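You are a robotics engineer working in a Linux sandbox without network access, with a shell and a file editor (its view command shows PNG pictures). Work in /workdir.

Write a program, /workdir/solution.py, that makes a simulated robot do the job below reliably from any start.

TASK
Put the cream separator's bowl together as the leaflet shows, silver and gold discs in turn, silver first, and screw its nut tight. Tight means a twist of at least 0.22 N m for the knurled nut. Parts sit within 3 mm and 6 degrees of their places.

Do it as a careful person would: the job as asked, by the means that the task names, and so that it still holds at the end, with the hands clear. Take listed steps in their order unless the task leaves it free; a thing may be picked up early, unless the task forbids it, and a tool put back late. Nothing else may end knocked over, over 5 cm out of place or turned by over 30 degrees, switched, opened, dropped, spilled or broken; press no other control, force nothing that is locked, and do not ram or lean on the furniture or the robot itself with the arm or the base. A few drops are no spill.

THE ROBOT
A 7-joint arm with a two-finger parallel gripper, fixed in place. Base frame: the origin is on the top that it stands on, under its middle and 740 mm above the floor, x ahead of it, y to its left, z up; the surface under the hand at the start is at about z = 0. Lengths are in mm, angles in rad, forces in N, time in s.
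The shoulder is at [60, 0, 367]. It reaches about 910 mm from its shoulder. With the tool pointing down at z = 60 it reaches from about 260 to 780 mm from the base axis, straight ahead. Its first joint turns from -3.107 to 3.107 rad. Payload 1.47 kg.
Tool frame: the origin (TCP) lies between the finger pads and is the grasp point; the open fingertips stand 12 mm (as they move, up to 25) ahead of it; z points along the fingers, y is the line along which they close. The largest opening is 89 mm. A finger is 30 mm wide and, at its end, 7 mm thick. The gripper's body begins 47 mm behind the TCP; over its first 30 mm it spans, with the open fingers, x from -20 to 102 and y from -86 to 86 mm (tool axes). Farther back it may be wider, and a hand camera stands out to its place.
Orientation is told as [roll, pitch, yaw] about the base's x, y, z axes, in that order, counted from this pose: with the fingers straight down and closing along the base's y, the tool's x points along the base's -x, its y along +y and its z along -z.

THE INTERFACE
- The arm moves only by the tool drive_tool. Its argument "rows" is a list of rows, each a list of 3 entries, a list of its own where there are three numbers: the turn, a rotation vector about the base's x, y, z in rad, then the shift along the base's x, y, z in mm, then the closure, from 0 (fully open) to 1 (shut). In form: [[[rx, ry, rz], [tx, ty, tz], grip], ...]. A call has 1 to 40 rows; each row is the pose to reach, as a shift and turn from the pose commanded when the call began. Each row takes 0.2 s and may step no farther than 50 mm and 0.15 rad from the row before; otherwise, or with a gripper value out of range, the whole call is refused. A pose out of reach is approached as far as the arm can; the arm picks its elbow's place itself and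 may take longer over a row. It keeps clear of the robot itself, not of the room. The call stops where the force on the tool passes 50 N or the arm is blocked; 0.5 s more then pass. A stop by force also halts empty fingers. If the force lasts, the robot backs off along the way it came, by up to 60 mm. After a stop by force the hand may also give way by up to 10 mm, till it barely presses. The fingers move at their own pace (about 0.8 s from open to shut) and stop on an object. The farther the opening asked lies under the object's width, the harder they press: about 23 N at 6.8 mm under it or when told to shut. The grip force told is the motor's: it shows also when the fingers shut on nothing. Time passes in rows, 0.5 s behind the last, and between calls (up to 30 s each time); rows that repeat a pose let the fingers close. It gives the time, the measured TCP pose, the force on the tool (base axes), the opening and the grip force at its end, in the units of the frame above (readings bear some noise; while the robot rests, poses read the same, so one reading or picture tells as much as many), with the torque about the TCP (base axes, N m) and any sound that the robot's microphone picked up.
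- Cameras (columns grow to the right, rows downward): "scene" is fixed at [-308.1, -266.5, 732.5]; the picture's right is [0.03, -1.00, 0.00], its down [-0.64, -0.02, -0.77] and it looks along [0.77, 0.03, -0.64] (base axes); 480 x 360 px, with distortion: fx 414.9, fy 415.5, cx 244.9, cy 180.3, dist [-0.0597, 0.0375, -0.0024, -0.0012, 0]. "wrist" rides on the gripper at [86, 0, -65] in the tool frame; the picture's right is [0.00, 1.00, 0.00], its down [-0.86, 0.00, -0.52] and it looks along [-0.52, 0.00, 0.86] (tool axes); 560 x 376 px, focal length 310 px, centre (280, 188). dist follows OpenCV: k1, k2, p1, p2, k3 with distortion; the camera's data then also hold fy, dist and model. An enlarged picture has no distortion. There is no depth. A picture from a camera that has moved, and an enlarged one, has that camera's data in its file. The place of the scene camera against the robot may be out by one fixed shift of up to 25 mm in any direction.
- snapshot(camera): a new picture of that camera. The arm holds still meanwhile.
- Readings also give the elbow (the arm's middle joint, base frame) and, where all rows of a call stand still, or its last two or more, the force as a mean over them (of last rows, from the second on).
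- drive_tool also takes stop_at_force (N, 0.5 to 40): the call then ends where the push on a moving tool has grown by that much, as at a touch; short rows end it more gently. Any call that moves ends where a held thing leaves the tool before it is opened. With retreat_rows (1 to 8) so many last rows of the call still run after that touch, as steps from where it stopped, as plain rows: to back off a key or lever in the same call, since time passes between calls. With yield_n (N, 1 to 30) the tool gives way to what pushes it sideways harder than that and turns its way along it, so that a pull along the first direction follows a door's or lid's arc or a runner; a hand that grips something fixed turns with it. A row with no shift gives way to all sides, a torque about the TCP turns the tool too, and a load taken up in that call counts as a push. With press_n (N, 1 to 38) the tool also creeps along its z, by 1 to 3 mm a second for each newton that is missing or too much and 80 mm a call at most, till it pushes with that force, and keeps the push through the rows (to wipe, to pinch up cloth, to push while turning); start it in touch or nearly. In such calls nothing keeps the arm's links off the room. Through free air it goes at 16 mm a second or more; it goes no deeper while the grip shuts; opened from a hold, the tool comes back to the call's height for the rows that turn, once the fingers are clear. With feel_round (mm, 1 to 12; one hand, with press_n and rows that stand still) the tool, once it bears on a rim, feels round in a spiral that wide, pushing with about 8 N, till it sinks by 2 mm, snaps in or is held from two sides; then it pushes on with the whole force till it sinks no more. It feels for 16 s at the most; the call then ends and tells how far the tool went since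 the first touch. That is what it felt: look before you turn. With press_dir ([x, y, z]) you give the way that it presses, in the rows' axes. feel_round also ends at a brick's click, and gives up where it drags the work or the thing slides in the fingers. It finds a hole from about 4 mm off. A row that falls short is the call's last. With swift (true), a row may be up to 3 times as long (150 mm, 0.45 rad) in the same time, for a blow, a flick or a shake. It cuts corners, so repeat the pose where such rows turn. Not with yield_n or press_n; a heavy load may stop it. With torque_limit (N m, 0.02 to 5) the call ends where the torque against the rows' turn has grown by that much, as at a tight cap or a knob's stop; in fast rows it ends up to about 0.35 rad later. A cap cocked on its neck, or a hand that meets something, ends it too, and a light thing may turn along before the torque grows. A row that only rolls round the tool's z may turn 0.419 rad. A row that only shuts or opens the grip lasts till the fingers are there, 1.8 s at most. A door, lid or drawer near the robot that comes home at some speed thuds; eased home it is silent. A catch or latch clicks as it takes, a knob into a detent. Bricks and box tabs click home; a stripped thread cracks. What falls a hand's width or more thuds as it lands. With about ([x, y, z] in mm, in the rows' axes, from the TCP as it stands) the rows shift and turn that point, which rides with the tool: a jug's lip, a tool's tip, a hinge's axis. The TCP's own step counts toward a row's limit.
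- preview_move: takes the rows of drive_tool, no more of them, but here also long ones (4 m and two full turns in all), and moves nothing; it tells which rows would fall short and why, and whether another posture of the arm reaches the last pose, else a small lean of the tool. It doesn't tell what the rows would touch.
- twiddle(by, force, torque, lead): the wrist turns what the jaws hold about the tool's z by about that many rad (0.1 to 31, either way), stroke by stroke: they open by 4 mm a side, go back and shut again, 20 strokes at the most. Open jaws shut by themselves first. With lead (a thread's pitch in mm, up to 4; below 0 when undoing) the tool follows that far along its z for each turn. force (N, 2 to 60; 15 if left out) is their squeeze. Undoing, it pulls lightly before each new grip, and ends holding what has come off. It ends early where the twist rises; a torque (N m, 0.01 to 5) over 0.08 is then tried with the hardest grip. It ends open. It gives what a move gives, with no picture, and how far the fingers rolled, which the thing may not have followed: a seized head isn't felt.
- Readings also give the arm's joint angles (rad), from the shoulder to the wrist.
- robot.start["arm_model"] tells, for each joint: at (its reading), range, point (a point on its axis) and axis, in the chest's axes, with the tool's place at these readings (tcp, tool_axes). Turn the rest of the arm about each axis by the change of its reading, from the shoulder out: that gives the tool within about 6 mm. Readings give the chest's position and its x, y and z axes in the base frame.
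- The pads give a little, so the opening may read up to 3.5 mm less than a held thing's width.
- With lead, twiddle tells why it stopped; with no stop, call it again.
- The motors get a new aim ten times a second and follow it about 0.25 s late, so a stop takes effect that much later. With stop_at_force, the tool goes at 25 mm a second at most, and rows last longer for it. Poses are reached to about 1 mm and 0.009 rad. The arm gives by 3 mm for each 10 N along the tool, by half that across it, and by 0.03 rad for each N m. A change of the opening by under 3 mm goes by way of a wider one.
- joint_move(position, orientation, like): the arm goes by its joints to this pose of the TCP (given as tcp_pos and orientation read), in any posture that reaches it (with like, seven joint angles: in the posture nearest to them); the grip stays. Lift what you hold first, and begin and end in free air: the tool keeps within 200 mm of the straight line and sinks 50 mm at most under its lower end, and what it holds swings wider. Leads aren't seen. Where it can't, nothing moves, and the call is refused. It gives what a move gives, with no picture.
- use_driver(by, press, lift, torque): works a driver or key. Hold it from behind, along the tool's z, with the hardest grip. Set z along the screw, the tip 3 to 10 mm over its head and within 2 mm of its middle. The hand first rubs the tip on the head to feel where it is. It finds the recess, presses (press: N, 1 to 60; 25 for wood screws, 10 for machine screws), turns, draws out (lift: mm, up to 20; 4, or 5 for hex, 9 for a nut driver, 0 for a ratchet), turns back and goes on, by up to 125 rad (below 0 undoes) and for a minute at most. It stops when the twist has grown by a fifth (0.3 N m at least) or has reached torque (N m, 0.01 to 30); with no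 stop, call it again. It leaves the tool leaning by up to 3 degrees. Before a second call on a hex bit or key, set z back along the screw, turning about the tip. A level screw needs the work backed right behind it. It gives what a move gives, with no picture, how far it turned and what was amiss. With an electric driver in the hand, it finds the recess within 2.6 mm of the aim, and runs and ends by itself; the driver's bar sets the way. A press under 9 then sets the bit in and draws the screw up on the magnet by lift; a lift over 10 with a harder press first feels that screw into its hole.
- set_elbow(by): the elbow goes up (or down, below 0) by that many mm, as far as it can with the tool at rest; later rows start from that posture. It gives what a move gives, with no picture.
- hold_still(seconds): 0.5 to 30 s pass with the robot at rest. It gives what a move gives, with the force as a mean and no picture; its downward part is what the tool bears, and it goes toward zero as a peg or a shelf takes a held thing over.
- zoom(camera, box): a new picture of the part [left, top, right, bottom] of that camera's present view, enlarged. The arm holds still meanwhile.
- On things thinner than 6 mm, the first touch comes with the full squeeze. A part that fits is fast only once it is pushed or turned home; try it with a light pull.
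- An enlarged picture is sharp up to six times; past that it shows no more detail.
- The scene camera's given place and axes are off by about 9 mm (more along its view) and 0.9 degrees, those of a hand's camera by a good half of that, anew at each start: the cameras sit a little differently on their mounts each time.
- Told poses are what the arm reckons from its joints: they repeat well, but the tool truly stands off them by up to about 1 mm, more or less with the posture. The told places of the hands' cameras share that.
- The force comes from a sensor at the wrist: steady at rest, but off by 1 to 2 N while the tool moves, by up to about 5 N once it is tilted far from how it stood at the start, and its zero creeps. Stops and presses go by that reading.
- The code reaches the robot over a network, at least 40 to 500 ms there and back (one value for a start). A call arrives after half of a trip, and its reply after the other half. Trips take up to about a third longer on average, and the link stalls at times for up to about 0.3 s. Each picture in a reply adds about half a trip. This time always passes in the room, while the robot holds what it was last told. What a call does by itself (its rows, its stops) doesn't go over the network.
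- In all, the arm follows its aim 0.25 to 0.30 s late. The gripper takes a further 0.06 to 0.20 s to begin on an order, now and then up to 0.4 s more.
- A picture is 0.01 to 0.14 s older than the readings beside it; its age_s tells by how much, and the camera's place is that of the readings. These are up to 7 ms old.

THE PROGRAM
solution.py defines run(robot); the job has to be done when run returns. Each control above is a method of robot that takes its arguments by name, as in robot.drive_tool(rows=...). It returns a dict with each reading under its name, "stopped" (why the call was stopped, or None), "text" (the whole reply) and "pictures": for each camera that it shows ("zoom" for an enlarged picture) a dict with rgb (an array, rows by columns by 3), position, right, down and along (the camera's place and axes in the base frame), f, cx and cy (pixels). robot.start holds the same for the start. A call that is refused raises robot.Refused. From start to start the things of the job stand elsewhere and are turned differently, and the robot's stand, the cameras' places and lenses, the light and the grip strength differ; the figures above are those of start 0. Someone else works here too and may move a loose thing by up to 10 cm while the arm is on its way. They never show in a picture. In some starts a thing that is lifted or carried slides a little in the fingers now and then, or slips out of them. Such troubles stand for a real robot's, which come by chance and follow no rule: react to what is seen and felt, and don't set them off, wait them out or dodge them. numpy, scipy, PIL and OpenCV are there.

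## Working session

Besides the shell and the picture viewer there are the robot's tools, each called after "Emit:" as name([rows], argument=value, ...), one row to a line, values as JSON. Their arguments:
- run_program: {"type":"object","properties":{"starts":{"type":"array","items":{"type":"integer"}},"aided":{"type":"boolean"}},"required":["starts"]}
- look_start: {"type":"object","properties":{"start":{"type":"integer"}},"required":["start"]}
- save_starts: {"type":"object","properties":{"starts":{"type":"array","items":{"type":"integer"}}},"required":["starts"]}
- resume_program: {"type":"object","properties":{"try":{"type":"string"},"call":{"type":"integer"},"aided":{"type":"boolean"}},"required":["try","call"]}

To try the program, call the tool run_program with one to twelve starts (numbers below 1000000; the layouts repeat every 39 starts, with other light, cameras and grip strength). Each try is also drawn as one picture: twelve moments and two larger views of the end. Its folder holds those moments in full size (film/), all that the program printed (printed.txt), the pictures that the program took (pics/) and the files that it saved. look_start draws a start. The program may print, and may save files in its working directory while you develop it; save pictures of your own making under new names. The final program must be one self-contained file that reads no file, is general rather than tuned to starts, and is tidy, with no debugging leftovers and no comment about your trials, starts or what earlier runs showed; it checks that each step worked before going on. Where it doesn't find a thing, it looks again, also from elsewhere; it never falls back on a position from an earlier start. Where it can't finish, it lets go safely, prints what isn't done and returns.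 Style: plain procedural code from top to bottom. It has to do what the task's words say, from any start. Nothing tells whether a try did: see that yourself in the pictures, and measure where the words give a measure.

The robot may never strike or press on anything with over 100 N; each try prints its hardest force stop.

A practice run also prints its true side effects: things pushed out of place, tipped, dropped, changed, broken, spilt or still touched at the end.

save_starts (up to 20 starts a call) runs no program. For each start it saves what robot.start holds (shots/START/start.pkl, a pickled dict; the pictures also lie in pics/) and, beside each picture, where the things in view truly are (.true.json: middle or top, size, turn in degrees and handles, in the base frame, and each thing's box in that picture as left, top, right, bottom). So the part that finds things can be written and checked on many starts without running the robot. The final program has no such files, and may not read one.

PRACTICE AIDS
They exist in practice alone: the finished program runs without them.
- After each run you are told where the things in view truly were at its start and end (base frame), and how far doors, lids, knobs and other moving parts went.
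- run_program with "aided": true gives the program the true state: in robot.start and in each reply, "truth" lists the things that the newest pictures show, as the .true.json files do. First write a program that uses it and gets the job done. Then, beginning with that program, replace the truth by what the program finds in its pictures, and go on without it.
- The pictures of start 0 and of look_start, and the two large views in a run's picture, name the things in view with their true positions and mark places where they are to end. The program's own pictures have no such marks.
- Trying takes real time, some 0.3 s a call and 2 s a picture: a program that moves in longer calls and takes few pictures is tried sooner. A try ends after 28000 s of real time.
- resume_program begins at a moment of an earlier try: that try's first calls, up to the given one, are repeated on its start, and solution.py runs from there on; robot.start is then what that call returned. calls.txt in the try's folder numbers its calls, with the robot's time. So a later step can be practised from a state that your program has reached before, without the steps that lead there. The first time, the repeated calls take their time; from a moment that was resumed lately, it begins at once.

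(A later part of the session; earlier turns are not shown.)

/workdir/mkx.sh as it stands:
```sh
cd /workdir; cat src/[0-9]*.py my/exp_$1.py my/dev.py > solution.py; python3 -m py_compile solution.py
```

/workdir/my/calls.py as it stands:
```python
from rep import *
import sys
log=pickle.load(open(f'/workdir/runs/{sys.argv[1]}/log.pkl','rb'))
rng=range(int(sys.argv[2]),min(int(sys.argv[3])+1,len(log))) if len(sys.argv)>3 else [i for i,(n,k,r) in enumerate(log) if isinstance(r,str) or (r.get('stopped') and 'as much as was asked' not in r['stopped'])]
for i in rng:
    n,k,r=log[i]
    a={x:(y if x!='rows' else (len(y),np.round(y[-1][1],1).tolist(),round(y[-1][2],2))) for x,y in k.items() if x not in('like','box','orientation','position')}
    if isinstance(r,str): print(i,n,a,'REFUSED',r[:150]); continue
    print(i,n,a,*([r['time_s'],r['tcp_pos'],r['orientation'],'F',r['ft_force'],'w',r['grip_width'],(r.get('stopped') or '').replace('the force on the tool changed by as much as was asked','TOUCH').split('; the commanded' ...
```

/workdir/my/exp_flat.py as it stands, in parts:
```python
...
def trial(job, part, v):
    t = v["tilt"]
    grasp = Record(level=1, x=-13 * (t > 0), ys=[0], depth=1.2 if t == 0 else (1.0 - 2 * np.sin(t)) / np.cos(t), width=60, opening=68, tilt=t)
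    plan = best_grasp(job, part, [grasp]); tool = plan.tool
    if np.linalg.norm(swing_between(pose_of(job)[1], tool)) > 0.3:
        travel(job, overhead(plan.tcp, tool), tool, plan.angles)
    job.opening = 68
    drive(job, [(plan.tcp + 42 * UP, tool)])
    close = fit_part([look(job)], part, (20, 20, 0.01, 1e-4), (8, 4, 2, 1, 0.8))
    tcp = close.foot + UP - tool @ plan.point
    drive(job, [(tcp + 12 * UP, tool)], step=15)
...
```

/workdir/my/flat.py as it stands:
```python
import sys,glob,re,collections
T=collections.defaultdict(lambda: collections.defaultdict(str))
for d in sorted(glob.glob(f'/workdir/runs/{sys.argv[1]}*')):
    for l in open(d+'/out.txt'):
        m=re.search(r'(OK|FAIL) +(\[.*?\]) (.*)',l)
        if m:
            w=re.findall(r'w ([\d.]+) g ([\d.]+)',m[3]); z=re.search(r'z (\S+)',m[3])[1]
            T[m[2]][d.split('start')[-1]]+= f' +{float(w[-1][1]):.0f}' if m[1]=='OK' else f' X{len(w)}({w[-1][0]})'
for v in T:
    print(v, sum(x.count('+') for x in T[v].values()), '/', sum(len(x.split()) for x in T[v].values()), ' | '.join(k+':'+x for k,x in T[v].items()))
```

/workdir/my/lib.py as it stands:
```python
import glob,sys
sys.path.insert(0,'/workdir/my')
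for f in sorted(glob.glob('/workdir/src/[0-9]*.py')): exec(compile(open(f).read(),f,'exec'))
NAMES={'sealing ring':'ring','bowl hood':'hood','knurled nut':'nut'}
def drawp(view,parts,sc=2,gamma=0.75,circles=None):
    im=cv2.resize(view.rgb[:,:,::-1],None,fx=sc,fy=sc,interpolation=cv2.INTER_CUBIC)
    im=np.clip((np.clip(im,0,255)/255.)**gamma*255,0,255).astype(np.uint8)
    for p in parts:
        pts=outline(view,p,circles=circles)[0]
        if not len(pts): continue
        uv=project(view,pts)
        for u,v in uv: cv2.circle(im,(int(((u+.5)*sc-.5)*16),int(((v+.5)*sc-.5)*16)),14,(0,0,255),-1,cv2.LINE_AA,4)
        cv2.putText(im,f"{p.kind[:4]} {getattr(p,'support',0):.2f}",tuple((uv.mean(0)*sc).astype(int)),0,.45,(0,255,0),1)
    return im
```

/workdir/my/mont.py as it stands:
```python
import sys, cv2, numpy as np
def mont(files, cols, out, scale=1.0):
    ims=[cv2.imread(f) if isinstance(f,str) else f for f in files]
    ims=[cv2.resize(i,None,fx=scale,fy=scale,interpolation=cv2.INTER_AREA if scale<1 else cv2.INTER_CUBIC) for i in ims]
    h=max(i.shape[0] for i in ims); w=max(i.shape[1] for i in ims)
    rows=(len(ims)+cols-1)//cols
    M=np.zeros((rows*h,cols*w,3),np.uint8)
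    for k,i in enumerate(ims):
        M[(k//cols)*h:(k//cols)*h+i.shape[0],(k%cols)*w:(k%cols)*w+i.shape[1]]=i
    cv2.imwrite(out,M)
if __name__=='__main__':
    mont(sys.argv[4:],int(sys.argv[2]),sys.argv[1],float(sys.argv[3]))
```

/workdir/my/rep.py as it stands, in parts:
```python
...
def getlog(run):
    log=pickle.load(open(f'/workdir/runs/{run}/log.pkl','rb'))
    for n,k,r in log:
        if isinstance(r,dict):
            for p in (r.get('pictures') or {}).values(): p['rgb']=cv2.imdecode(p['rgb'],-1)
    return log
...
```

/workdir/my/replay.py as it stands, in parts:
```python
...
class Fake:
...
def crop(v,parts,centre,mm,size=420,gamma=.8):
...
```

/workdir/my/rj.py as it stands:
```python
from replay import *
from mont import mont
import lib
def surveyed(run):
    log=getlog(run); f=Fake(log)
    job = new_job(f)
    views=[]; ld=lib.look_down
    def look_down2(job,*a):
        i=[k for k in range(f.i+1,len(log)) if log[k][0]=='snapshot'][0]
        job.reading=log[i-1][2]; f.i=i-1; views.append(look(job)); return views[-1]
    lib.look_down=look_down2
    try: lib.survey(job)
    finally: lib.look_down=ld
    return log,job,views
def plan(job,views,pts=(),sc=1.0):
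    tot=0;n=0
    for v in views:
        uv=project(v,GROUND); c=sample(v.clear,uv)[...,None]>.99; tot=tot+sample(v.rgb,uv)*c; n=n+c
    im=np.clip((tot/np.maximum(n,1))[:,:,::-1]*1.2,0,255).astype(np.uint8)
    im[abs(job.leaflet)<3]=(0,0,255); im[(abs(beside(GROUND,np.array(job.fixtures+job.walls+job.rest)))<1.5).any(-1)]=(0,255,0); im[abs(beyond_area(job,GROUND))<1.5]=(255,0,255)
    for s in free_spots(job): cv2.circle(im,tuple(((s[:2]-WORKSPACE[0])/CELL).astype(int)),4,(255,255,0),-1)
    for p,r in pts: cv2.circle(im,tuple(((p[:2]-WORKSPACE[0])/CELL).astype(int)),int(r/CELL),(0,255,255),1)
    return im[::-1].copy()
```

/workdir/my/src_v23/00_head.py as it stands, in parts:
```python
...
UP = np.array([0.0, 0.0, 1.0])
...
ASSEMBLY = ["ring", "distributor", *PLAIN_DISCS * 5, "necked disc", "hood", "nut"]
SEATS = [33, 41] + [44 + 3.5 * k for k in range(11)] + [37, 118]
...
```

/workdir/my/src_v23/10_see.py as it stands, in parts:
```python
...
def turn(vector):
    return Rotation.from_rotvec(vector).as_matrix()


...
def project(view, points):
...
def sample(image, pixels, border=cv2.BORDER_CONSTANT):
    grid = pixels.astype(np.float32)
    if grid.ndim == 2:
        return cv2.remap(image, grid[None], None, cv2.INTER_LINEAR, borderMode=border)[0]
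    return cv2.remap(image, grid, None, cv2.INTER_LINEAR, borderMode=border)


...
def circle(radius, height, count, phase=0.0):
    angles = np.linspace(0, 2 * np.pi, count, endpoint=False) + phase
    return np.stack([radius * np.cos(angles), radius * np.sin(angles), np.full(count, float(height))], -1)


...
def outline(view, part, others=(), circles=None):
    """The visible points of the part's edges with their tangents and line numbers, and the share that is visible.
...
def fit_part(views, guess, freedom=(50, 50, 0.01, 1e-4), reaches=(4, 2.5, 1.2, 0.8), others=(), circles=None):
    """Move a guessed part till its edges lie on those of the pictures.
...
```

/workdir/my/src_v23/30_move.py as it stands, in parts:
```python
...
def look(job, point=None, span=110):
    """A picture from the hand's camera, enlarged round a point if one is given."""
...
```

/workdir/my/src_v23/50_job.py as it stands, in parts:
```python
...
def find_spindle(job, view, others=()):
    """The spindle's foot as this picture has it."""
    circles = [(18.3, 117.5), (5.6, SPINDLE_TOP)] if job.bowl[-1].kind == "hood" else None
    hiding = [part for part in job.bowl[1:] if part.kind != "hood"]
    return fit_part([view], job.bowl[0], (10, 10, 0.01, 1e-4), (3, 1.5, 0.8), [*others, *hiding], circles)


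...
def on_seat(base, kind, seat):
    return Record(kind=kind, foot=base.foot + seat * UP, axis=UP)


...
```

```bash
cd /workdir && python - <<'EOF'
import re
s=open('my/exp_flat.py').read()
s=re.sub(r'VARIANTS = .*', 'VARIANTS = [dict(P=0, lev=0, ask=a, tilt=t, x=x) for a, t, x in ((56, .66, 13), (54, .66, 13), (0, .66, 13), (55, .785, 13), (0, .785, 13), (55, .66, 15.5), (55, .66, 10), (55, .95, 14))]', s)
s=s.replace('''x=-13 * (t > 0), ys=[0], depth=1.2 if t == 0 else (1.0 - 2 * np.sin(t)) / np.cos(t)''','''x=-v["x"], ys=[0], depth=(1.0 - (15 - v["x"]) * np.sin(t)) / np.cos(t)''')
open('my/exp_flat.py','w').write(s)
EOF
sh mkx.sh flat
```

```text
(no output)
```

Emit:
run_program(starts=[45,124,121,122])

```text
start 45: the program ran to its end; ended at 307 s after 167 calls; force stops 0; side effects: none; picture: runs/026_start45/film.png
truly, at the start (base frame, mm): silver disc middle [415.0, 40.0, 32.0], turned -47.0 degrees; gold disc middle [323.0, 14.0, 32.0], turned -47.0 degrees; silver disc middle [385.0, -51.0, 32.0], turned -47.0 degrees; gold disc middle [446.0, 131.0, 32.0], turned -47.0 degrees; silver disc middle [570.0, 0.0, 32.0], turned -47.0 degrees; gold disc middle [354.0, 105.0, 32.0], turned -47.0 degrees; silver disc middle [446.0, -116.0, 32.0], turned -47.0 degrees; gold disc middle [477.0, -25.0, 32.0], turned -47.0 degrees; silver disc middle [539.0, -91.0, 32.0], turned -47.0 degrees; gold disc middle [508.0, 66.0, 32.0], turned -47.0 degrees; sealing ring middle [718.0, -88.0, 14.0], turned -45.0 degrees; distributor middle [772.0, -254.0, 31.0], turned -142.0 degrees; necked disc middle [712.0, -384.0, 17.0], turned 117.0 degrees; bowl hood middle [635.0, -167.0, 41.0], turned -60.0 degrees; knurled nut middle [317.0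, -289.0, 7.0], turned 55.0 degrees; drying board middle [446.0, 7.0, 22.0], turned -47.0 degrees
truly, at the end (base frame, mm): silver disc middle [415.0, 40.0, 32.0], turned -47.0 degrees; silver disc middle [385.0, -51.0, 32.0], turned -47.0 degrees; gold disc middle [446.0, 131.0, 32.0], turned -47.0 degrees; silver disc middle [570.0, 0.0, 32.0], turned -47.0 degrees; gold disc middle [354.0, 105.0, 32.0], turned -47.0 degrees; silver disc middle [446.0, -116.0, 32.0], turned -47.0 degrees; gold disc middle [649.0, -390.0, 8.0], turned -72.0 degrees; silver disc middle [539.0, -91.0, 32.0], turned -47.0 degrees; gold disc middle [508.0, 66.0, 32.0], turned -47.0 degrees; sealing ring middle [718.0, -88.0, 14.0], turned -45.0 degrees; distributor middle [772.0, -254.0, 31.0], turned -142.0 degrees; necked disc middle [712.0, -384.0, 17.0], turned 117.0 degrees; bowl hood middle [635.0, -167.0, 41.0], turned -60.0 degrees; knurled nut middle [317.0, -289.0, 7.0], turned 55.0 degrees; drying board middle [446.0, 7.0, 22.0], turned -47.0 degrees; ring rest middle [718.0, -88.0, 6.0], turned -45.0 degrees
FAILED IndexError('list index out of range')
IndexError: list index out of range

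start 124: the program ran to its end; ended at 614 s after 439 calls; force stops 0; side effects: none; picture: runs/026_start124/film.png
truly, at the start (base frame, mm): silver disc middle [728.0, 112.0, 32.0], turned -169.0 degrees; gold disc middle [756.0, 204.0, 32.0], turned -169.0 degrees; silver disc middle [667.0, 187.0, 32.0], turned -169.0 degrees; gold disc middle [788.0, 37.0, 32.0], turned -169.0 degrees; silver disc middle [611.0, 3.0, 32.0], turned -169.0 degrees; gold disc middle [816.0, 129.0, 32.0], turned -169.0 degrees; silver disc middle [579.0, 170.0, 32.0], turned -169.0 degrees; gold disc middle [639.0, 95.0, 32.0], turned -169.0 degrees; silver disc middle [551.0, 78.0, 32.0], turned -169.0 degrees; gold disc middle [699.0, 20.0, 32.0], turned -169.0 degrees; sealing ring middle [399.0, -74.0, 14.0], turned -177.0 degrees; distributor middle [233.0, -93.0, 31.0], turned 96.0 degrees; necked disc middle [231.0, 96.0, 17.0], turned 140.0 degrees; bowl hood middle [361.0, 35.0, 41.0], turned 179.0 degrees; knurled nut middle [637.0, -93.0, 7.0], turned 96.0 degrees; ring rest middle [399.0, -74.0, 6.0], turned -177.0 degrees
truly, at the end (base frame, mm): silver disc middle [728.0, 112.0, 32.0], turned -169.0 degrees; gold disc middle [756.0, 204.0, 32.0], turned -169.0 degrees; gold disc middle [788.0, 37.0, 32.0], turned -169.0 degrees; silver disc middle [611.0, 3.0, 32.0], turned -169.0 degrees; gold disc middle [816.0, 129.0, 32.0], turned -169.0 degrees; gold disc middle [429.0, 330.0, 8.0], turned 175.0 degrees; silver disc middle [551.0, 78.0, 32.0], turned -169.0 degrees; sealing ring middle [399.0, -74.0, 14.0], turned -177.0 degrees; distributor middle [233.0, -93.0, 31.0], turned 96.0 degrees; necked disc middle [231.0, 96.0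, 17.0], turned 140.0 degrees; bowl hood middle [361.0, 35.0, 41.0], turned 179.0 degrees; knurled nut middle [637.0, -93.0, 7.0], turned 96.0 degrees; drying board middle [683.0, 103.0, 22.0], turned -169.0 degrees; ring rest middle [399.0, -74.0, 6.0], turned -177.0 degrees
[439] done

start 121: the program ran to its end; ended at 676 s after 444 calls; force stops 0; side effects: none; picture: runs/026_start121/film.png
truly, at the start (base frame, mm): silver disc middle [565.0, 336.0, 32.0], turned -125.0 degrees; gold disc middle [520.0, 421.0, 32.0], turned -125.0 degrees; silver disc middle [469.0, 347.0, 32.0], turned -125.0 degrees; gold disc middle [660.0, 325.0, 32.0], turned -125.0 degrees; silver disc middle [558.0, 177.0, 32.0], turned -125.0 degrees; gold disc middle [616.0, 410.0, 32.0], turned -125.0 degrees; silver disc middle [418.0, 273.0, 32.0], turned -125.0 degrees; gold disc middle [514.0, 262.0, 32.0], turned -125.0 degrees; silver disc middle [462.0, 188.0, 32.0], turned -125.0 degrees; gold disc middle [609.0, 251.0, 32.0], turned -125.0 degrees; sealing ring middle [519.0, -37.0, 14.0], turned -137.0 degrees; distributor middle [286.0, -22.0, 31.0], turned -78.0 degrees; necked disc middle [400.0, -192.0, 17.0], turned 59.0 degrees; bowl hood middle [444.0, 44.0, 41.0], turned -157.0 degrees; knurled nut middle [629.0, 57.0, 7.0], turned -169.0 degrees
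truly, at the end (base frame, mm): silver disc middle [565.0, 336.0, 32.0], turned -125.0 degrees; gold disc middle [520.0, 421.0, 32.0], turned -125.0 degrees; silver disc middle [469.0, 347.0, 32.0], turned -125.0 degrees; gold disc middle [660.0, 325.0, 32.0], turned -125.0 degrees; silver disc middle [558.0, 177.0, 32.0], turned -125.0 degrees; gold disc middle [616.0, 410.0, 32.0], turned -125.0 degrees; silver disc middle [418.0, 273.0, 32.0], turned -125.0 degrees; gold disc middle [309.0, 285.0, 8.0], turned -1.0 degrees; silver disc middle [462.0, 188.0, 32.0], turned -125.0 degrees; gold disc middle [609.0, 251.0, 32.0], turned -125.0 degrees; sealing ring middle [519.0, -37.0, 14.0], turned -137.0 degrees; distributor middle [286.0, -22.0, 31.0], turned -78.0 degrees; necked disc middle [400.0, -192.0, 17.0], turned 59.0 degrees; bowl hood middle [444.0, 44.0, 41.0], turned -157.0 degrees; knurled nut middle [629.0, 57.0, 7.0], turned -169.0 degrees; drying board middle [539.0, 299.0, 22.0], turned -125.0 degrees
[444] done

start 122: the program ran to its end; ended at 438 s after 235 calls; force stops 0; side effects: none; picture: runs/026_start122/film.png
truly, at the start (base frame, mm): silver disc middle [420.0, -61.0, 32.0], turned -50.0 degrees; gold disc middle [326.0, -82.0, 32.0], turned -50.0 degrees; silver disc middle [385.0, -150.0, 32.0], turned -50.0 degrees; gold disc middle [456.0, 28.0, 32.0], turned -50.0 degrees; silver disc middle [573.0, -109.0, 32.0], turned -50.0 degrees; gold disc middle [362.0, 8.0, 32.0], turned -50.0 degrees; silver disc middle [443.0, -219.0, 32.0], turned -50.0 degrees; gold disc middle [479.0, -130.0, 32.0], turned -50.0 degrees; silver disc middle [537.0, -198.0, 32.0], turned -50.0 degrees; gold disc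 middle [514.0, -40.0, 32.0], turned -50.0 degrees; sealing ring middle [747.0, -110.0, 14.0], turned -44.0 degrees; distributor middle [825.0, -329.0, 31.0], turned 127.0 degrees; necked disc middle [701.0, -363.0, 17.0], turned -57.0 degrees; bowl hood middle [682.0, -197.0, 41.0], turned -49.0 degrees; knurled nut middle [670.0, -22.0, 7.0], turned 60.0 degrees; drying board middle [450.0, -95.0, 22.0], turned -50.0 degrees
truly, at the end (base frame, mm): silver disc middle [420.0, -61.0, 32.0], turned -50.0 degrees; gold disc middle [326.0, -82.0, 32.0], turned -50.0 degrees; silver disc middle [385.0, -150.0, 32.0], turned -50.0 degrees; gold disc middle [456.0, 28.0, 32.0], turned -50.0 degrees; silver disc middle [573.0, -109.0, 32.0], turned -50.0 degrees; gold disc middle [362.0, 8.0, 32.0], turned -50.0 degrees; silver disc middle [443.0, -219.0, 32.0], turned -50.0 degrees; gold disc middle [234.0, -235.0, 8.0], turned -54.0 degrees; silver disc middle [537.0, -198.0, 32.0], turned -50.0 degrees; gold disc middle [514.0, -40.0, 32.0], turned -50.0 degrees; sealing ring middle [747.0, -110.0, 14.0], turned -44.0 degrees; distributor middle [825.0, -329.0, 31.0], turned 127.0 degrees; necked disc middle [701.0, -363.0, 17.0], turned -57.0 degrees; bowl hood middle [682.0, -197.0, 41.0], turned -49.0 degrees; knurled nut middle [670.0, -22.0, 7.0], turned 60.0 degrees; drying board middle [450.0, -95.0, 22.0], turned -50.0 degrees
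FAILED IndexError('list index out of range')
IndexError: list index out of range
```

```bash
cd /workdir && python my/flat.py 026; grep -h "0.66, 13\]" runs/026_start122/out.txt | cut -c1-200
```

```text
[0, 0, 56, 0.66, 13] 11 / 12 121: +8 X2(56.0) +10 +13 | 122: +4 +4 | 124: +7 +10 +8 +8 | 45: +4 +4
[0, 0, 54, 0.66, 13] 11 / 12 121: +14 +13 +22 +22 | 122: +10 +10 | 124: +16 +16 +16 X2(55.2) | 45: +8 +7
[0, 0, 0, 0.66, 13] 10 / 12 121: +28 +28 +26 +27 | 122: +25 +25 | 124: +27 +28 +28 X1(45.1) | 45: +20 X3(47.7)
[0, 0, 55, 0.785, 13] 8 / 11 121: X2(54.4) +11 +16 +16 | 122: +10 +7 | 124: +10 +10 X2(55.6) +10 | 45: X2(54.9)
[0, 0, 0, 0.785, 13] 8 / 11 121: +28 +28 +27 +28 | 122: X2(0.0) +25 | 124: +27 +28 X2(0.0) +28 | 45: X2(0.0)
[0, 0, 55, 0.66, 15.5] 8 / 11 121: +10 +11 +17 +17 | 122: +7 X2(54.5) | 124: X2(54.0) X2(54.8) +11 +10 | 45: +6
[0, 0, 55, 0.66, 10] 5 / 11 121: X1(56.3) X1(56.3) +13 +16 | 122: +8 X2(54.8) | 124: X1(56.4) X1(55.6) +10 +12 | 45: X1(56.4)
[0, 0, 55, 0.95, 14] 9 / 11 121: +13 X3(53.1) +12 +10 | 122: +8 X3(54.8) | 124: +10 +13 +13 +13 | 45: +6
[36] OK   [0, 0, 56, 0.66, 13] z -0.4 s 1.0 | w 58.0 g 3.6 F [ 2.3 -0.5 -3.4] M [ 0.02 -0.07] lifted w 58.0 g 3.6 shaken w 58.0 g 3.8
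[49] OK   [0, 0, 54, 0.66, 13] z -0.2 s 1.0 | w 58.0 g 10.0 F [ 2.5  0.5 -4. ] M [-0.08 -0.08] lifted w 58.0 g 9.3 shaken w 58.0 g 9.5
[62] OK   [0, 0, 0, 0.66, 13] z -0.4 s 1.0 | w 58.0 g 24.0 F [ 1.7 -0.  -5. ] M [-0.08  0.06] lifted w 58.0 g 24.8 shaken w 58.0 g 24.8
[142] OK   [0, 0, 56, 0.66, 13] z -0.5 s 1.0 | w 58.0 g 4.1 F [ 2.   1.7 -4. ] M [-0.04 -0.01] lifted w 58.0 g 5.0 shaken w 58.0 g 3.8
[155] OK   [0, 0, 54, 0.66, 13] z -0.3 s 1.0 | w 58.0 g 9.0 F [ 1.6  0.6 -3.7] M [-0.08  0.02] lifted w 58.0 g 9.7 shaken w 58.0 g 9.9
[168] OK   [0, 0, 0, 0.66, 13] z -0.1 s 1.0 | w 58.0 g 24.8 F [ 1.6 -0.5 -3.3] M [ 0.08 -0.06] lifted w 58.0 g 24.9 shaken w 58.0 g 24.9
```

```bash
cd /workdir/my && cat rep.py && cat > t21.py <<'EOF'
from rj import *
import sys,re
def seat_cases(run):
    log,job,views=surveyed(run); out=[]; n=0; bowl=job.bowl[:1]; kinds=[]
    L=open(f'/workdir/runs/{run}/out.txt').read().splitlines()
    cur=None
    for l in L:
        m=re.match(r'\[(\d+)\] +(.*)',l)
        if not m: continue
        i,b=int(m[1]),m[2]
        if b.startswith('pick'):
            k=b[5:].split(' at')[0]
            if cur is not None and k!=cur: n+=1
            cur=k
        if b.startswith('seat'):
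            f=Fake(log); f.i=i-1; job.robot=f; job.reading=log[i-1][2]
            job.bowl=bowl+[on_seat(bowl[0],k,s) for k,s in list(zip(ASSEMBLY,SEATS))[:n]]
            v=look(job,job.bowl[0].foot+80*UP,95)
            out.append(Record(i=i,view=v,n=n,bowl=job.bowl,line=b))
    return job,out
if __name__=='__main__':
    job,C=seat_cases('023_start128'); ims=[]
    for c in C[1:4]:
        job.bowl=c.bowl; kind,seat=ASSEMBLY[c.n],SEATS[c.n]
        sp=find_spindle(job,c.view); guess=on_seat(sp,kind,seat)
        for fr,re_ in (((1.5,1.5,4,.1),(3,1.5,.8)),((1,1,1.5,.03),(1.5,.8))):
            p=fit_part([c.view],guess,fr,re_,job.bowl[:2]); print(c.i,kind,(sp.foot-job.bowl[0].foot).round(1),round(sp.support,2),(p.foot-guess.foot).round(1),p.axis.round(3),round(p.support,2))
            ims.append(crop(c.view,[(p,job.bowl[:2],None)],guess.foot+20*UP,110,400))
    cv2.imwrite('m1.png',np.vstack([np.hstack(ims[0::2]),np.hstack(ims[1::2])]))
EOF
python t21.py
```

```text
from lib import *
import pickle
np.set_printoptions(precision=2,suppress=True,linewidth=200)
def getlog(run):
    log=pickle.load(open(f'/workdir/runs/{run}/log.pkl','rb'))
    for n,k,r in log:
        if isinstance(r,dict):
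            for p in (r.get('pictures') or {}).values(): p['rgb']=cv2.imdecode(p['rgb'],-1)
    return log
def views_of(log,mount=np.zeros(6)):
    out={}; job=Record(mount=mount,tint=None)
    for i,(n,k,r) in enumerate(log):
        if isinstance(r,dict) and 'tcp_pos' in r: job.reading=r
        if n in('snapshot','zoom') and k['camera']=='wrist':
            job.robot=Record(snapshot=lambda camera:{'pictures':{'wrist':list(r['pictures'].values())[0]}}); v=look(job); v.reading=job.reading; out[i]=v
            if job.tint is None: job.tint=v.tint
    return out
48 distributor [-0.7  0.5  0. ] 0.57 [-0.3 -0.   0.9] [-0. -0.  1.] 0.71
48 distributor [-0.7  0.5  0. ] 0.57 [-0.3 -0.   0.8] [-0. -0.  1.] 0.71
66 silver disc [-0.6  0.7  0. ] 0.58 [-1.7  1.3 11.5] [ 0.05 -0.01  1.  ] 0.73
66 silver disc [-0.6  0.7  0. ] 0.58 [0.1 0.2 2.6] [-0.02  0.01  1.  ] 0.73
164 silver disc [0.2 0.8 0. ] 0.75 [ 0.5 -0.7  6.8] [-0.02  0.01  1.  ] 0.72
164 silver disc [0.2 0.8 0. ] 0.75 [-0.2 -0.2  3.7] [ 0.01 -0.01  1.  ] 0.75
```

View /workdir/my/m1.png

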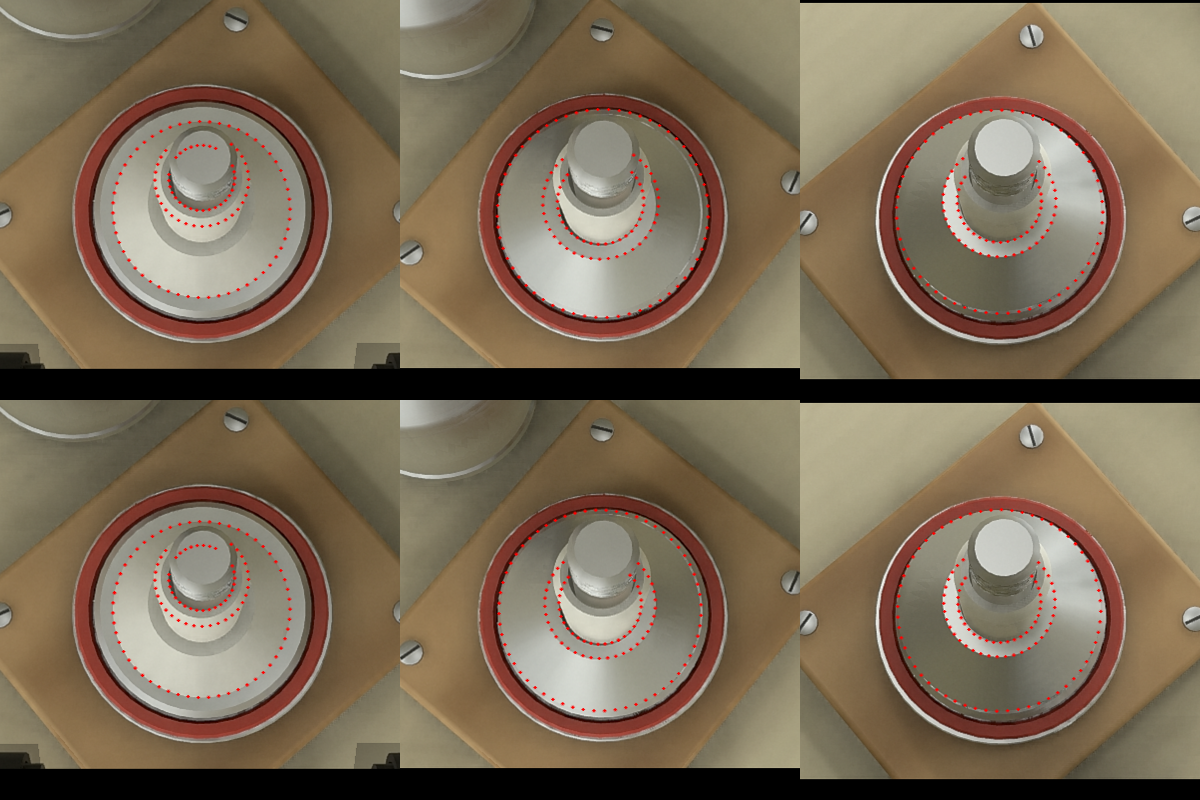

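```bash
cd /workdir/my && for s in 45 120 121 122 124 125 126 127; do python sumr.py 023_start$s; done | cut -c1-165 | head -150
```

```text
== 023_start45 [10] mount [ 0.5  1.2  1.4 -3.9  5.   1.9] base [ 588.3 -274.8   -0. ] 15 [ 0.   2.  -0.8  0.4  6.6 
   [277] pick nut at [ 318.3 -288.4    0. ] cost 1.9 depth 0.0 gr
   [284] LEFT nut [ 551. -249.  141.] 0.0 stopped in row 8: the held thing left the tool; the commanded pose is now the measured one
   [293]    examine nut [ 551. -249.   24.] None
   [301]    examine nut [ 463. -266.   20.] (array([ 461.9, -266.1,   10.1]), array([0., 0., 1.]), 1.0)
   [304] pick nut at [ 461.8 -265.1    0. ] cost 0.8 depth 0.0 gr
   [317]    nut on [587.9, -273.2, 155.2] [ 588.7 -273.4  127.4] [-2.5, 2.7, 6.4] 32.4 
   [318]    pull [587.9, -273.2, 155.2] [2.8, 0.4, -2.1] 
   [321]    nut on [590.0, -273.5, 154.1] [ 590.  -273.9  126.4] [-0.2, 1.3, 5.2] 32.4 
   OK
== 023_start120 [10] mount [ 7.4  0.2  2.8 -0.4 -5.3 -1.7] base [220.5 340.8  -0. ] 15 [-0.  -1.  -2.1 -0.3  0.7  0.
   [51] pick silver disc at [241.6 509.6  24.2] cost 3.9 depth 0.
   [66]    seat [-1.5 -0.3  5.2] tilt [-0.028 -0.02 ] 0.68
   [280] pick nut at [437.  273.6   0. ] cost 1.2 depth 0.0 grasp
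   [289]    spindle [ 0.8 -0.9  0. ] 0.30
   [293]    nut on [219.2, 338.6, 152.2] [220.7 339.5 126.7] [-5.4, -1.1, 4.5] 32.4 
   OK
== 023_start121 [10] mount [  6.8   3.7 -10.7   4.   -2.5  12. ] base [324.5  84.6  -0. ] 15 [-0.  -2.4 -0.6  0.1  1
   [185] pick gold disc at [659.7 324.7  24.2] cost 3.7 depth 0.0
   [193]    held moved [-3.3 -0.2 -5.3] tilt [-0.034 -0.038 -0.024] 0.96
   [279] pick nut at [628.5  55.4   0. ] cost 1.2 depth 0.0 grasp
   [292]    nut on [324.6, 83.4, 152.2] [324.6  83.8 126.2] [-6.8, -1.7, 6.3] 32.3 
   OK
== 023_start122 [10] mount [-3.1  1.5  2.3  2.3  4.6 -2.7] base [ 620.9 -310.3   -0. ] 15 [ 0.  -1.7  0.   1.4  0.  
   [51] pick silver disc at [ 536.  -197.4   24.2] cost 3.9 depth
   [70]    doubtful hood [ 680. -196.    0.] 0.16
   [70]    found hood [ 738. -253.    3.] 0.61
   [241] pick necked disc at [ 699.4 -363.1   -0. ] cost 27.1 depth 0.0 grasp (30, -4, 7, 0.66) z [ 0.61  0.   -0.79]
   [278] pick nut at [667.6 -21.4   0. ] cost 0.3 depth 0.0 grasp
   [291]    nut on [621.7, -307.4, 153.1] [ 621.4 -308.7  126. ] [4.0, 1.4, 3.1] 32.5 
   OK
== 023_start124 [10] mount [ 3.1  0.6  6.5 10.   4.5 -4.6] base [389.  130.3  -0. ] 15 [-0.  -0.7  0.5  0.3 -0.1  1.
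   [13] pick ring at [398.5 -73.6  12. ] cost 11.6 depth 0.0 gras
   [29]    seat [-2.   0.6  1. ] tilt [-0.076  0.053] 0.81
   [278] pick nut at [635.8 -93.1   0. ] cost 0.1 depth 0.0 grasp
   [291]    nut on [387.9, 131.7, 152.8] [388.3 130.5 126.4] [0.3, 0.6, 4.9] 32.4 
   OK
== 023_start125 [12] mount [-2.1 -5.8 -0.2  7.3  0.9 -0.7] base [ 585.8 -275.    -0. ] 15 [-0.  -2.2  1.2  0.   0.8 
   [53] pick silver disc at [ 438.1 -184.2   24.2] cost 4.0 depth
   [68]    seat [0.1 0.6 6.6] tilt [-0.003 -0.027] 0.85
   [68] LEFT silver disc [ 586. -275.   44.] 72.3 None
   [77]    examine silver disc [ 586. -275.   67.] (array([ 586.3, -274.8,   55.2]), array([ 0.01, -0.01,  1.  ]), 0.82)
   [137] pick silver disc at [ 344.7 -207.5   24.2] cost 5.1 dept
   [144] LEFT silver disc [ 599. -219.  142.] 0.0 stopped in row 9: the held thing left the tool; the commanded pose is now the measured one
   [154]    examine silver disc [ 599. -219.   24.] None
   [162]    examine silver disc [ 500. -204.   23.] (array([ 500.8, -209.2,   11.9]), array([-0.  , -0.01,  1.  ]), 0.88)
   [165] pick silver disc at [ 500.8 -209.2    0. ] cost 20.3 depth 0.2 grasp (1, 0, 1.2, 0.0) z [ 0.  0. -1.]
   [168]    close [ 1.4 -3.   0. ] 0.65 shown 0.91
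   [179]    examine silver disc [ 501. -209.   24.] (array([ 502. , -210.8,   11.9]), array([ 0.  , -0.01,  1.  ]), 0.87)
   [182]    doubtful hood [ 654. -194.    0.] 0.4
   [182]    found hood [ 653. -191.    2.] 0.61
   [182] pick silver disc at [ 502.  -210.8    0. ] cost 25.5 depth 0.2 grasp (1, 0, 1.2, 0.0) z [ 0.  0. -1.]
   [188] LEFT silver disc [ 501. -208.   19.] 0.0 stopped in row 5: the held thing left the tool; the commanded pose is now the measured one
   [197]    examine silver disc [ 501. -208.   24.] (array([ 506.6, -209.9,   11.9]), array([ 0.  , -0.01,  1.  ]), 0.9)
   [200] pick silver disc at [ 506.6 -209.9    0. ] cost 23.7 depth 0.2 grasp (1, 0, 1.2, 0.0) z [ 0.  0. -1.]
   [206] LEFT silver disc [ 507. -209.   20.] 0.0 stopped in row 5: the held thing left the tool; the commanded pose is now the measured one
   [215]    examine silver disc [ 507. -209.   24.] (array([ 517.1, -209.1,   12. ]), array([ 0., -0.,  1.]), 0.86)
   [218] pick silver disc at [ 517.  -209.1    0. ] cost 22.8 depth 0.2 grasp (1, 0, 1.2, 0.0) z [ 0.  0. -1.]
   [221]    close [0.5 2.6 0. ] 0.60 shown 0.91
   [232]    examine silver disc [ 517. -209.   24.] (array([ 521.6, -211.3,   11.9]), array([ 0., -0.,  1.]), 0.87)
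   [235]    doubtful hood [ 654. -190.    0.] 0.34
   [235]    found hood [ 652. -193.    2.] 0.66
   [235] pick silver disc at [ 521.6 -211.3    0. ] cost 23.0 depth 0.2 grasp (1, 0, 1.2, 0.0) z [ 0.  0. -1.]
   [238]    close [ 0.4 -3.1  0. ] 0.65 shown 0.91
   [239]    short 25.4 width 67.7 F [-0.9, 0.4, 2.1]
   [248]    examine silver disc [ 522. -211.   24.] (array([ 521.5, -211.3,   12. ]), array([ 0.  , -0.01,  1.  ]), 0.84)
   [251] pick silver disc at [ 521.5 -211.3    0. ] cost 26.1 depth 0.2 grasp (1, 0, 1.2, 0.0) z [ 0.  0. -1.]
   [255]    short 25.3 width 67.7 F [-0.2, 0.1, 1.0]
   [264]    examine silver disc [ 522. -211.   24.] (array([ 521.6, -211.2,   12.1]), array([ 0., -0.,  1.]), 0.87)
   [267] pick silver disc at [ 521.5 -211.2    0. ] cost 27.3 depth 0.2 grasp (1, 0, 1.2, 0.0) z [ 0.  0. -1.]
   [270]    close [ 3.1 -1.   0. ] 0.46 shown 0.92
   [271]    short 25.1 width 67.7 F [-0.2, 0.2, 1.5]
   [281]    examine silver disc [ 522. -211.   24.] (array([ 521.7, -210.6,   10.6]), array([0.02, 0.01, 1.  ]), 0.69)
   [289]    examine silver disc [ 519. -206.   23.] (array([ 521.7, -211.2,   12. ]), array([-0., -0.,  1.]), 0.86)
   [292] pick silver disc at [ 521.7 -211.2    0. ] cost 37.7 depth 0.2 grasp (1, 0, 1.2, 0.0) z [ 0.  0. -1.]
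   [295]    close [ 1.6 -2.8  0. ] 0.67 shown 0.91
   [306]    examine silver disc [ 522. -211.   24.] (array([ 519. , -214.1,   11.6]), array([-0., -0.,  1.]), 0.88)
   [309] pick silver disc at [ 519.1 -214.     0. ] cost 42.6 depth 0.2 grasp (1, 0, 1.2, 0.0) z [ 0.  0. -1.]
   [312]    close [0.3 3.  0. ] 0.53 shown 0.91
   [313]    short 25.1 width 68.0 F [-1.3, -0.3, 2.1]
   [322]    examine silver disc [ 519. -214.   24.] (array([ 519.1, -214. ,   12.1]), array([-0., -0.,  1.]), 0.86)
   [325] pick silver disc at [ 519.1 -214.     0. ] cost 43.3 depth 0.2 grasp (1, 0, 1.2, 0.0) z [ 0.  0. -1.]
   [328]    close [ 0.1 -3.1  0. ] 0.42 shown 0.92
   [329]    short 25.2 width 68.0 F [-0.6, -0.6, 1.2]
   [338]    examine silver disc [ 519. -214.   24.] (array([ 519., -214.,   12.]), array([ 0., -0.,  1.]), 0.86)
   [341] pick silver disc at [ 519. -214.    0.] cost 46.1 depth 0.2 grasp (1, 0, 1.2, 0.0) z [ 0.  0. -1.]
   [344]    close [-2.5  0.4  0. ] 0.46 shown 0.91
   [345]    short 24.9 width 68.0 F [-0.2, -0.1, 1.5]
   [354]    examine silver disc [ 519. -214.   24.] (array([ 519.1, -214. ,   12.1]), array([ 0., -0.,  1.]), 0.85)
   [357] pick silver disc at [ 519.1 -214.     0. ] cost 47.5 depth 0.2 grasp (1, 0, 1.2, 0.0) z [ 0.  0. -1.]
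   [361]    short 24.9 width 68.0 F [-0.6, -0.2, 1.7]
   [371]    examine silver disc [ 519. -214.   24.] (array([ 518.9, -213.2,   10.3]), array([ 0.01, -0.  ,  1.  ]), 0.75)
   [374] pick silver disc at [ 518.8 -213.2    0. ] cost 55.7 depth 4.0 grasp (1, -10, 3, 0.5) z [ 0.48  0.   -0.88]
   [384] set down at [471.7 -93.5  24.2] cost 1.3 z [ 0.49 -0.   -0.87] axis [0.01 0.   1.  ]
   [386]    lowest 24.5 w 58.1 stopped in row 13: the force on the tool changed
   [386] LEFT silver disc [473. -93.  25.] 58.1 stopped in row 13: the force on the tool changed by as much as was asked; the commanded pose now lies on the row's li
   [395]    examine silver disc [473. -93.  24.] (array([472.4, -94. ,  35.6]), array([-0., -0.,  1.]), 0.93)
   [417] pick gold disc at [351.9  39.5  24.2] cost 5.4 depth 0.0
   [432]    seat [-0.6 -0.9  5.2] tilt [-0.039 -0.054] 0.74
   [549] pick nut at [582.1 -33.8   0. ] cost 0.1 depth 0.0 grasp
   [562]    nut on [583.8, -275.5, 153.0] [ 585.6 -275.2  128. ] [-2.2, 0.2, 6.3] 32.3 
   [563]    pull [582.3, -274.8, 153.2] [-0.5, -0.5, -1.0] 
   [566]    nut on [589.6, -269.4, 150.6] [ 590.8 -269.7  125.5] [9.3, -2.4, 6.4] 32.3 
   OK
== 023_start126 [12] mount [-0.3 -5.3 -6.9 -2.1  4.7  0.8] base [ 514.3 -203.1   -0. ] 15 [-0.  -0.9  0.6  3.1  0.6 
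   [72] pick gold disc at [355.9  17.3  24.2] cost 5.9 depth 0.0 
   [87]    seat [0.3 1.4 6.7] tilt [ 0.023 -0.061] 0.66
   [87] LEFT gold disc [ 514. -203.   47.] 72.3 None
   [96]    examine gold disc [ 514. -203.   71.] (array([ 515.6, -203.5,   57.1]), array([ 0., -0.,  1.]), 0.97)
   [288] pick nut at [ 667.5 -271.6    0. ] cost 0.1 depth 0.0 gr
   [301]    nut on [515.0, -202.5, 154.4] [ 514.6 -202.3  126.2] [0.8, 2.6, 4.6] 32.5 
   OK
== 023_start127 [10] mount [ 4.8  0.8  2.8  7.2 -6.4 -3.5] base [323.7  84.6  -0. ] 15 [-0.  -1.2  0.2  0.  -0.3  1.
   [280] pick nut at [341.4 -43.2   0. ] cost 3.2 depth 0.0 grasp
   [289]    spindle [ 1.2 -0.3  0. ] 0.33
   [293]    nut on [325.0, 83.7, 152.6] [325.1  84.4 126.4] [-2.5, -0.8, 6.6] 32.4 
   OK
```

```bash
cd /workdir/my && python calls.py 023_start125 235 240 | cut -c1-260; python calls.py 023_start125 252 256 | cut -c1-260; python calls.py 023_start125 310 313 | cut -c1-260;  python calls.py 023_start125 165 171 | cut -c1-260; cat > t22.py <<'EOF'
from rj import *
import sys
log=getlog(sys.argv[1]); ims=[]
for i in map(int,sys.argv[2:]):
    while log[i][0] not in('snapshot','zoom'): i-=1
    im=list(log[i][2]['pictures'].values())[0]['rgb'][:,:,2::-1]
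    im=cv2.resize(np.ascontiguousarray(im),(560,376)); im=(255*(im/255)**.75).astype(np.uint8); cv2.putText(im,str(i),(5,20),0,.7,(0,255,255),2); ims.append(im)
while len(ims)%2: ims.append(0*ims[0])
cv2.imwrite('m1.png',np.vstack([np.hstack(ims[k:k+2]) for k in range(0,len(ims),2)]))
EOF
python t22.py 023_start125 168 238 246 312
```

```text
235 snapshot {'camera': 'wrist'} 
236 drive_tool {'rows': (4, [-0.7, -0.2, -71.1], 0.24)} 434.1 [520.3, -211.0, 141.5] [0.0, 0.0, -1.384] F [-0.1, -0.3, 0.1] w 67.7  
237 drive_tool {'rows': (18, [0.7, -0.9, -80.3], 0.24), 'stop_at_force': 6} 438.3 [521.5, -212.5, 61.7] [0.0, 0.0, -1.393] F [-0.2, -0.3, 0.1] w 67.7  
238 snapshot {'camera': 'wrist'} 
239 drive_tool {'rows': (12, [-0.2, -2.4, -46.5], 0.24), 'stop_at_force': 4} 440.3 [521.4, -214.5, 44.5] [0.002, 0.0, -1.391] F [-0.9, 0.4, 2.1] w 67.7 stopped in row 7: TOUCH 
240 drive_tool {'rows': (2, [-0.0, -0.0, 0.0], 0.15)} 441.5 [521.4, -214.6, 44.5] [-0.007, -0.002, -1.391] F [0.0, -0.2, -0.3] w 75.6  
252 drive_tool {'rows': (4, [-0.1, -1.2, -71.2], 0.24)} 466.0 [521.5, -212.4, 141.3] [0.002, -0.004, 2.972] F [-0.5, -0.4, 0.1] w 67.7  
253 drive_tool {'rows': (18, [-0.6, 0.5, -80.1], 0.24), 'stop_at_force': 6} 470.2 [521.0, -211.8, 61.3] [-0.004, 0.004, 2.972] F [-0.2, -0.5, 0.0] w 67.7  
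254 snapshot {'camera': 'wrist'} 
255 drive_tool {'rows': (12, [-2.5, 1.1, -46.1], 0.24), 'stop_at_force': 4} 472.2 [518.8, -211.4, 44.5] [0.003, -0.001, 2.983] F [-0.2, 0.1, 1.0] w 67.7 stopped in row 7: TOUCH 
256 drive_tool {'rows': (2, [0.0, -0.0, -0.0], 0.15)} 473.4 [518.6, -210.4, 44.7] [0.003, -0.001, 2.983] F [-0.4, -0.2, 0.1] w 75.6  
310 drive_tool {'rows': (4, [-0.5, -0.2, -71.3], 0.24)} 587.6 [518.9, -214.4, 141.5] [0.007, 0.0, 1.745] F [-0.5, -0.5, 0.2] w 68.0  
311 drive_tool {'rows': (18, [-0.4, -0.2, -80.3], 0.24), 'stop_at_force': 6} 591.8 [518.3, -214.4, 61.1] [-0.002, 0.005, 1.745] F [-0.2, -0.5, 0.4] w 68.0  
312 snapshot {'camera': 'wrist'} 
313 drive_tool {'rows': (12, [0.4, 2.8, -45.9], 0.24), 'stop_at_force': 4} 593.7 [518.0, -211.7, 44.3] [-0.002, -0.003, 1.745] F [-1.3, -0.3, 2.1] w 68.0 stopped in row 6: TOUCH 
165 snapshot {'camera': 'wrist'} 
166 drive_tool {'rows': (4, [-0.3, -1.0, -71.3], 0.24)} 278.6 [500.6, -210.3, 141.2] [-0.001, 0.005, -0.878] F [0.4, 0.1, 0.0] w 68.0  
167 drive_tool {'rows': (18, [-0.4, 0.6, -80.0], 0.24), 'stop_at_force': 6} 282.8 [500.0, -209.3, 61.4] [0.002, 0.002, -0.883] F [0.5, 0.1, 0.1] w 68.0  
168 snapshot {'camera': 'wrist'} 
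169 drive_tool {'rows': (12, [1.5, -3.3, -46.2], 0.24), 'stop_at_force': 4} 285.9 [502.0, -213.3, 19.5] [0.002, 0.0, -0.883] F [0.1, 0.1, 0.9] w 68.0 stopped in row 12: TOUCH 
170 drive_tool {'rows': (2, [-0.0, -0.0, -0.0], 1.0)} 287.3 [503.4, -214.8, 28.4] [0.004, -0.005, -0.885] F [-4.6, 0.7, 18.7] w 48.8  
171 drive_tool {'rows': (2, [0.0, -0.0, 0.0], 0.15)} 289.7 [505.4, -215.4, 33.8] [-0.005, -0.003, -0.881] F [0.5, 0.0, 0.2] w 75.6  
```

View /workdir/my/m1.png

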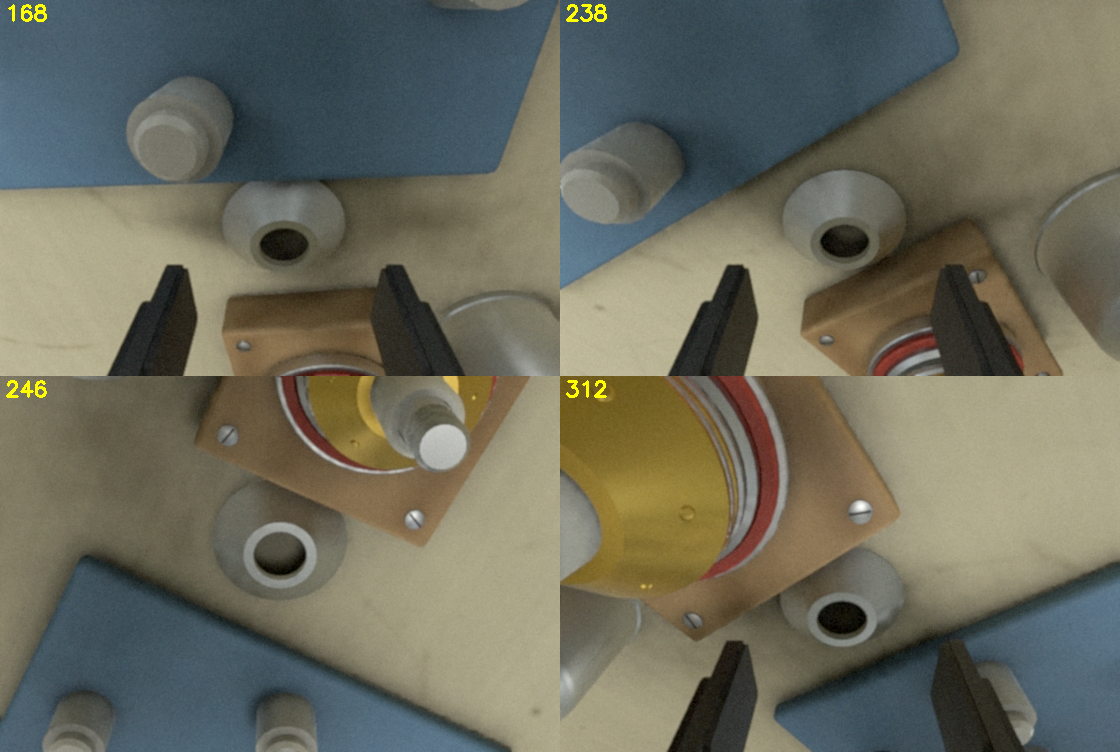

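```bash
cd /workdir/my && cat > t23.py <<'EOF'
from rj import *
import sys
def view_at(log,job,i):
    while log[i][0] not in('snapshot','zoom'): i-=1
    k=i
    while 'tcp_pos' not in log[k][2] or log[k][0] in ('snapshot','zoom'): k-=1
    job.reading=log[k][2]; pic=list(log[i][2]['pictures'].values())[0]
    job.robot=Record(snapshot=lambda camera:{'pictures':{'wrist':pic}}); return look(job)
def draw(v,job,parts=()):
    im=(255*(v.rgb[:,:,::-1]/255)**.75).astype(np.uint8).copy()
    for x,y,a,b,yaw,r,top in job.fixtures[3:]+job.rest:
        for z in (0,top):
            P=circle(r,z,16)+[x,y,0] if a==0 else np.array([[a,b,z],[a,-b,z],[-a,-b,z],[-a,b,z]])@turn(yaw*UP).T+[x,y,0]
            P=np.vstack([np.linspace(p,q,30) for p,q in zip(P,np.roll(P,1,0))]); P=P[(P-v.position)@v.axes[2]>20]
            for u in project(v,P) if len(P) else []: cv2.circle(im,tuple(u.round().astype(int)),0,(0,255,0) if z else (255,0,255),-1)
    for p in parts:
        for u in project(v,outline(v,p)[0]): cv2.circle(im,tuple(u.round().astype(int)),0,(0,0,255),-1)
    return cv2.resize(im,(560,376))
if __name__=='__main__':
    log,job,views=surveyed(sys.argv[1]); print(np.array(job.fixtures)[[3,-1]])
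    d=Record(kind='silver disc',foot=np.array([521.6,-211.3,0]),axis=UP)
    ims=[draw(view_at(log,job,int(i)),job,[d]) for i in sys.argv[2:]]
    cv2.imwrite('m1.png',np.vstack([np.hstack(ims[k:k+2]) for k in range(0,len(ims),2)]))
EOF
python t23.py 023_start125 235 238 246 312
```

```text
[[ 585.78 -274.96   51.     51.      2.27    0.     25.  ]
 [ 347.51  -83.88  117.99  167.64   -2.41    0.      9.  ]]
```

View /workdir/my/m1.png

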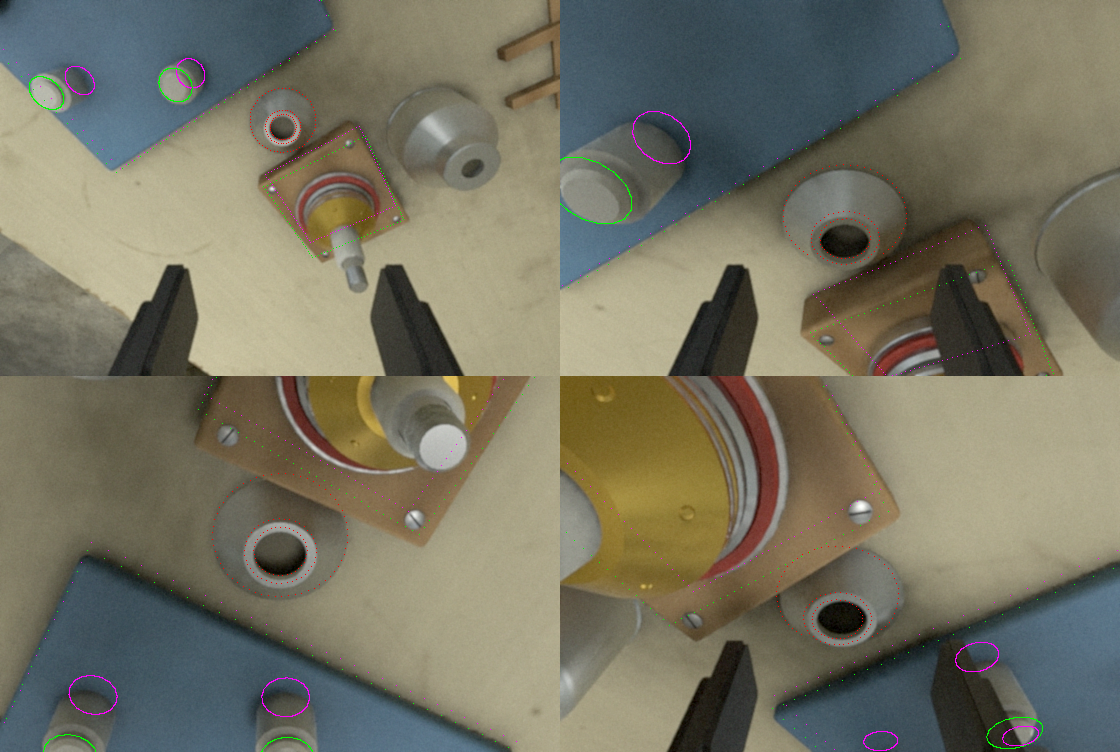

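```bash
cd /workdir/my && cat > t24.py <<'EOF'
from t23 import *
ims=[]
for run in sys.argv[1:]:
    log,job,views=surveyed(run); x,y,_,_,yaw,_,_=job.fixtures[3]
    v=min(views,key=lambda v:np.linalg.norm(v.position-[x,y,0]))
    g=np.arange(-80,80,.4); P=np.dstack(np.meshgrid(g,g,25.))@turn(yaw*UP).T+[x,y,0]
    im=(255*(sample(v.rgb,project(v,P))[:,:,::-1]/255)**.7).astype(np.uint8).copy()
    for s,c in ((51,(0,255,0)),(56,(255,0,0))): cv2.rectangle(im,(int((80-s)/.4),)*2,(int((80+s)/.4),)*2,c,1)
    print(run,np.degrees(yaw).round(),(v.position-[x,y,0]).round(), np.degrees(job.walls[0][4]).round() if job.walls else None); ims.append(im)
cv2.imwrite('m1.png',np.vstack([np.hstack(ims[k:k+3]) for k in range(0,len(ims),3)]))
EOF
python t24.py 023_start12{0,1,2,4,5,6}
```

```text
023_start120 86.0 [  4.  -3. 317.] -0.0
023_start121 38.0 [  3.   3. 331.] -44.0
023_start122 38.0 [  1.   2. 317.] 45.0
023_start124 86.0 [-10.  -5. 313.] -88.0
023_start125 130.0 [  1. -10. 320.] 45.0
023_start126 38.0 [  5.   6. 325.] 46.0
```

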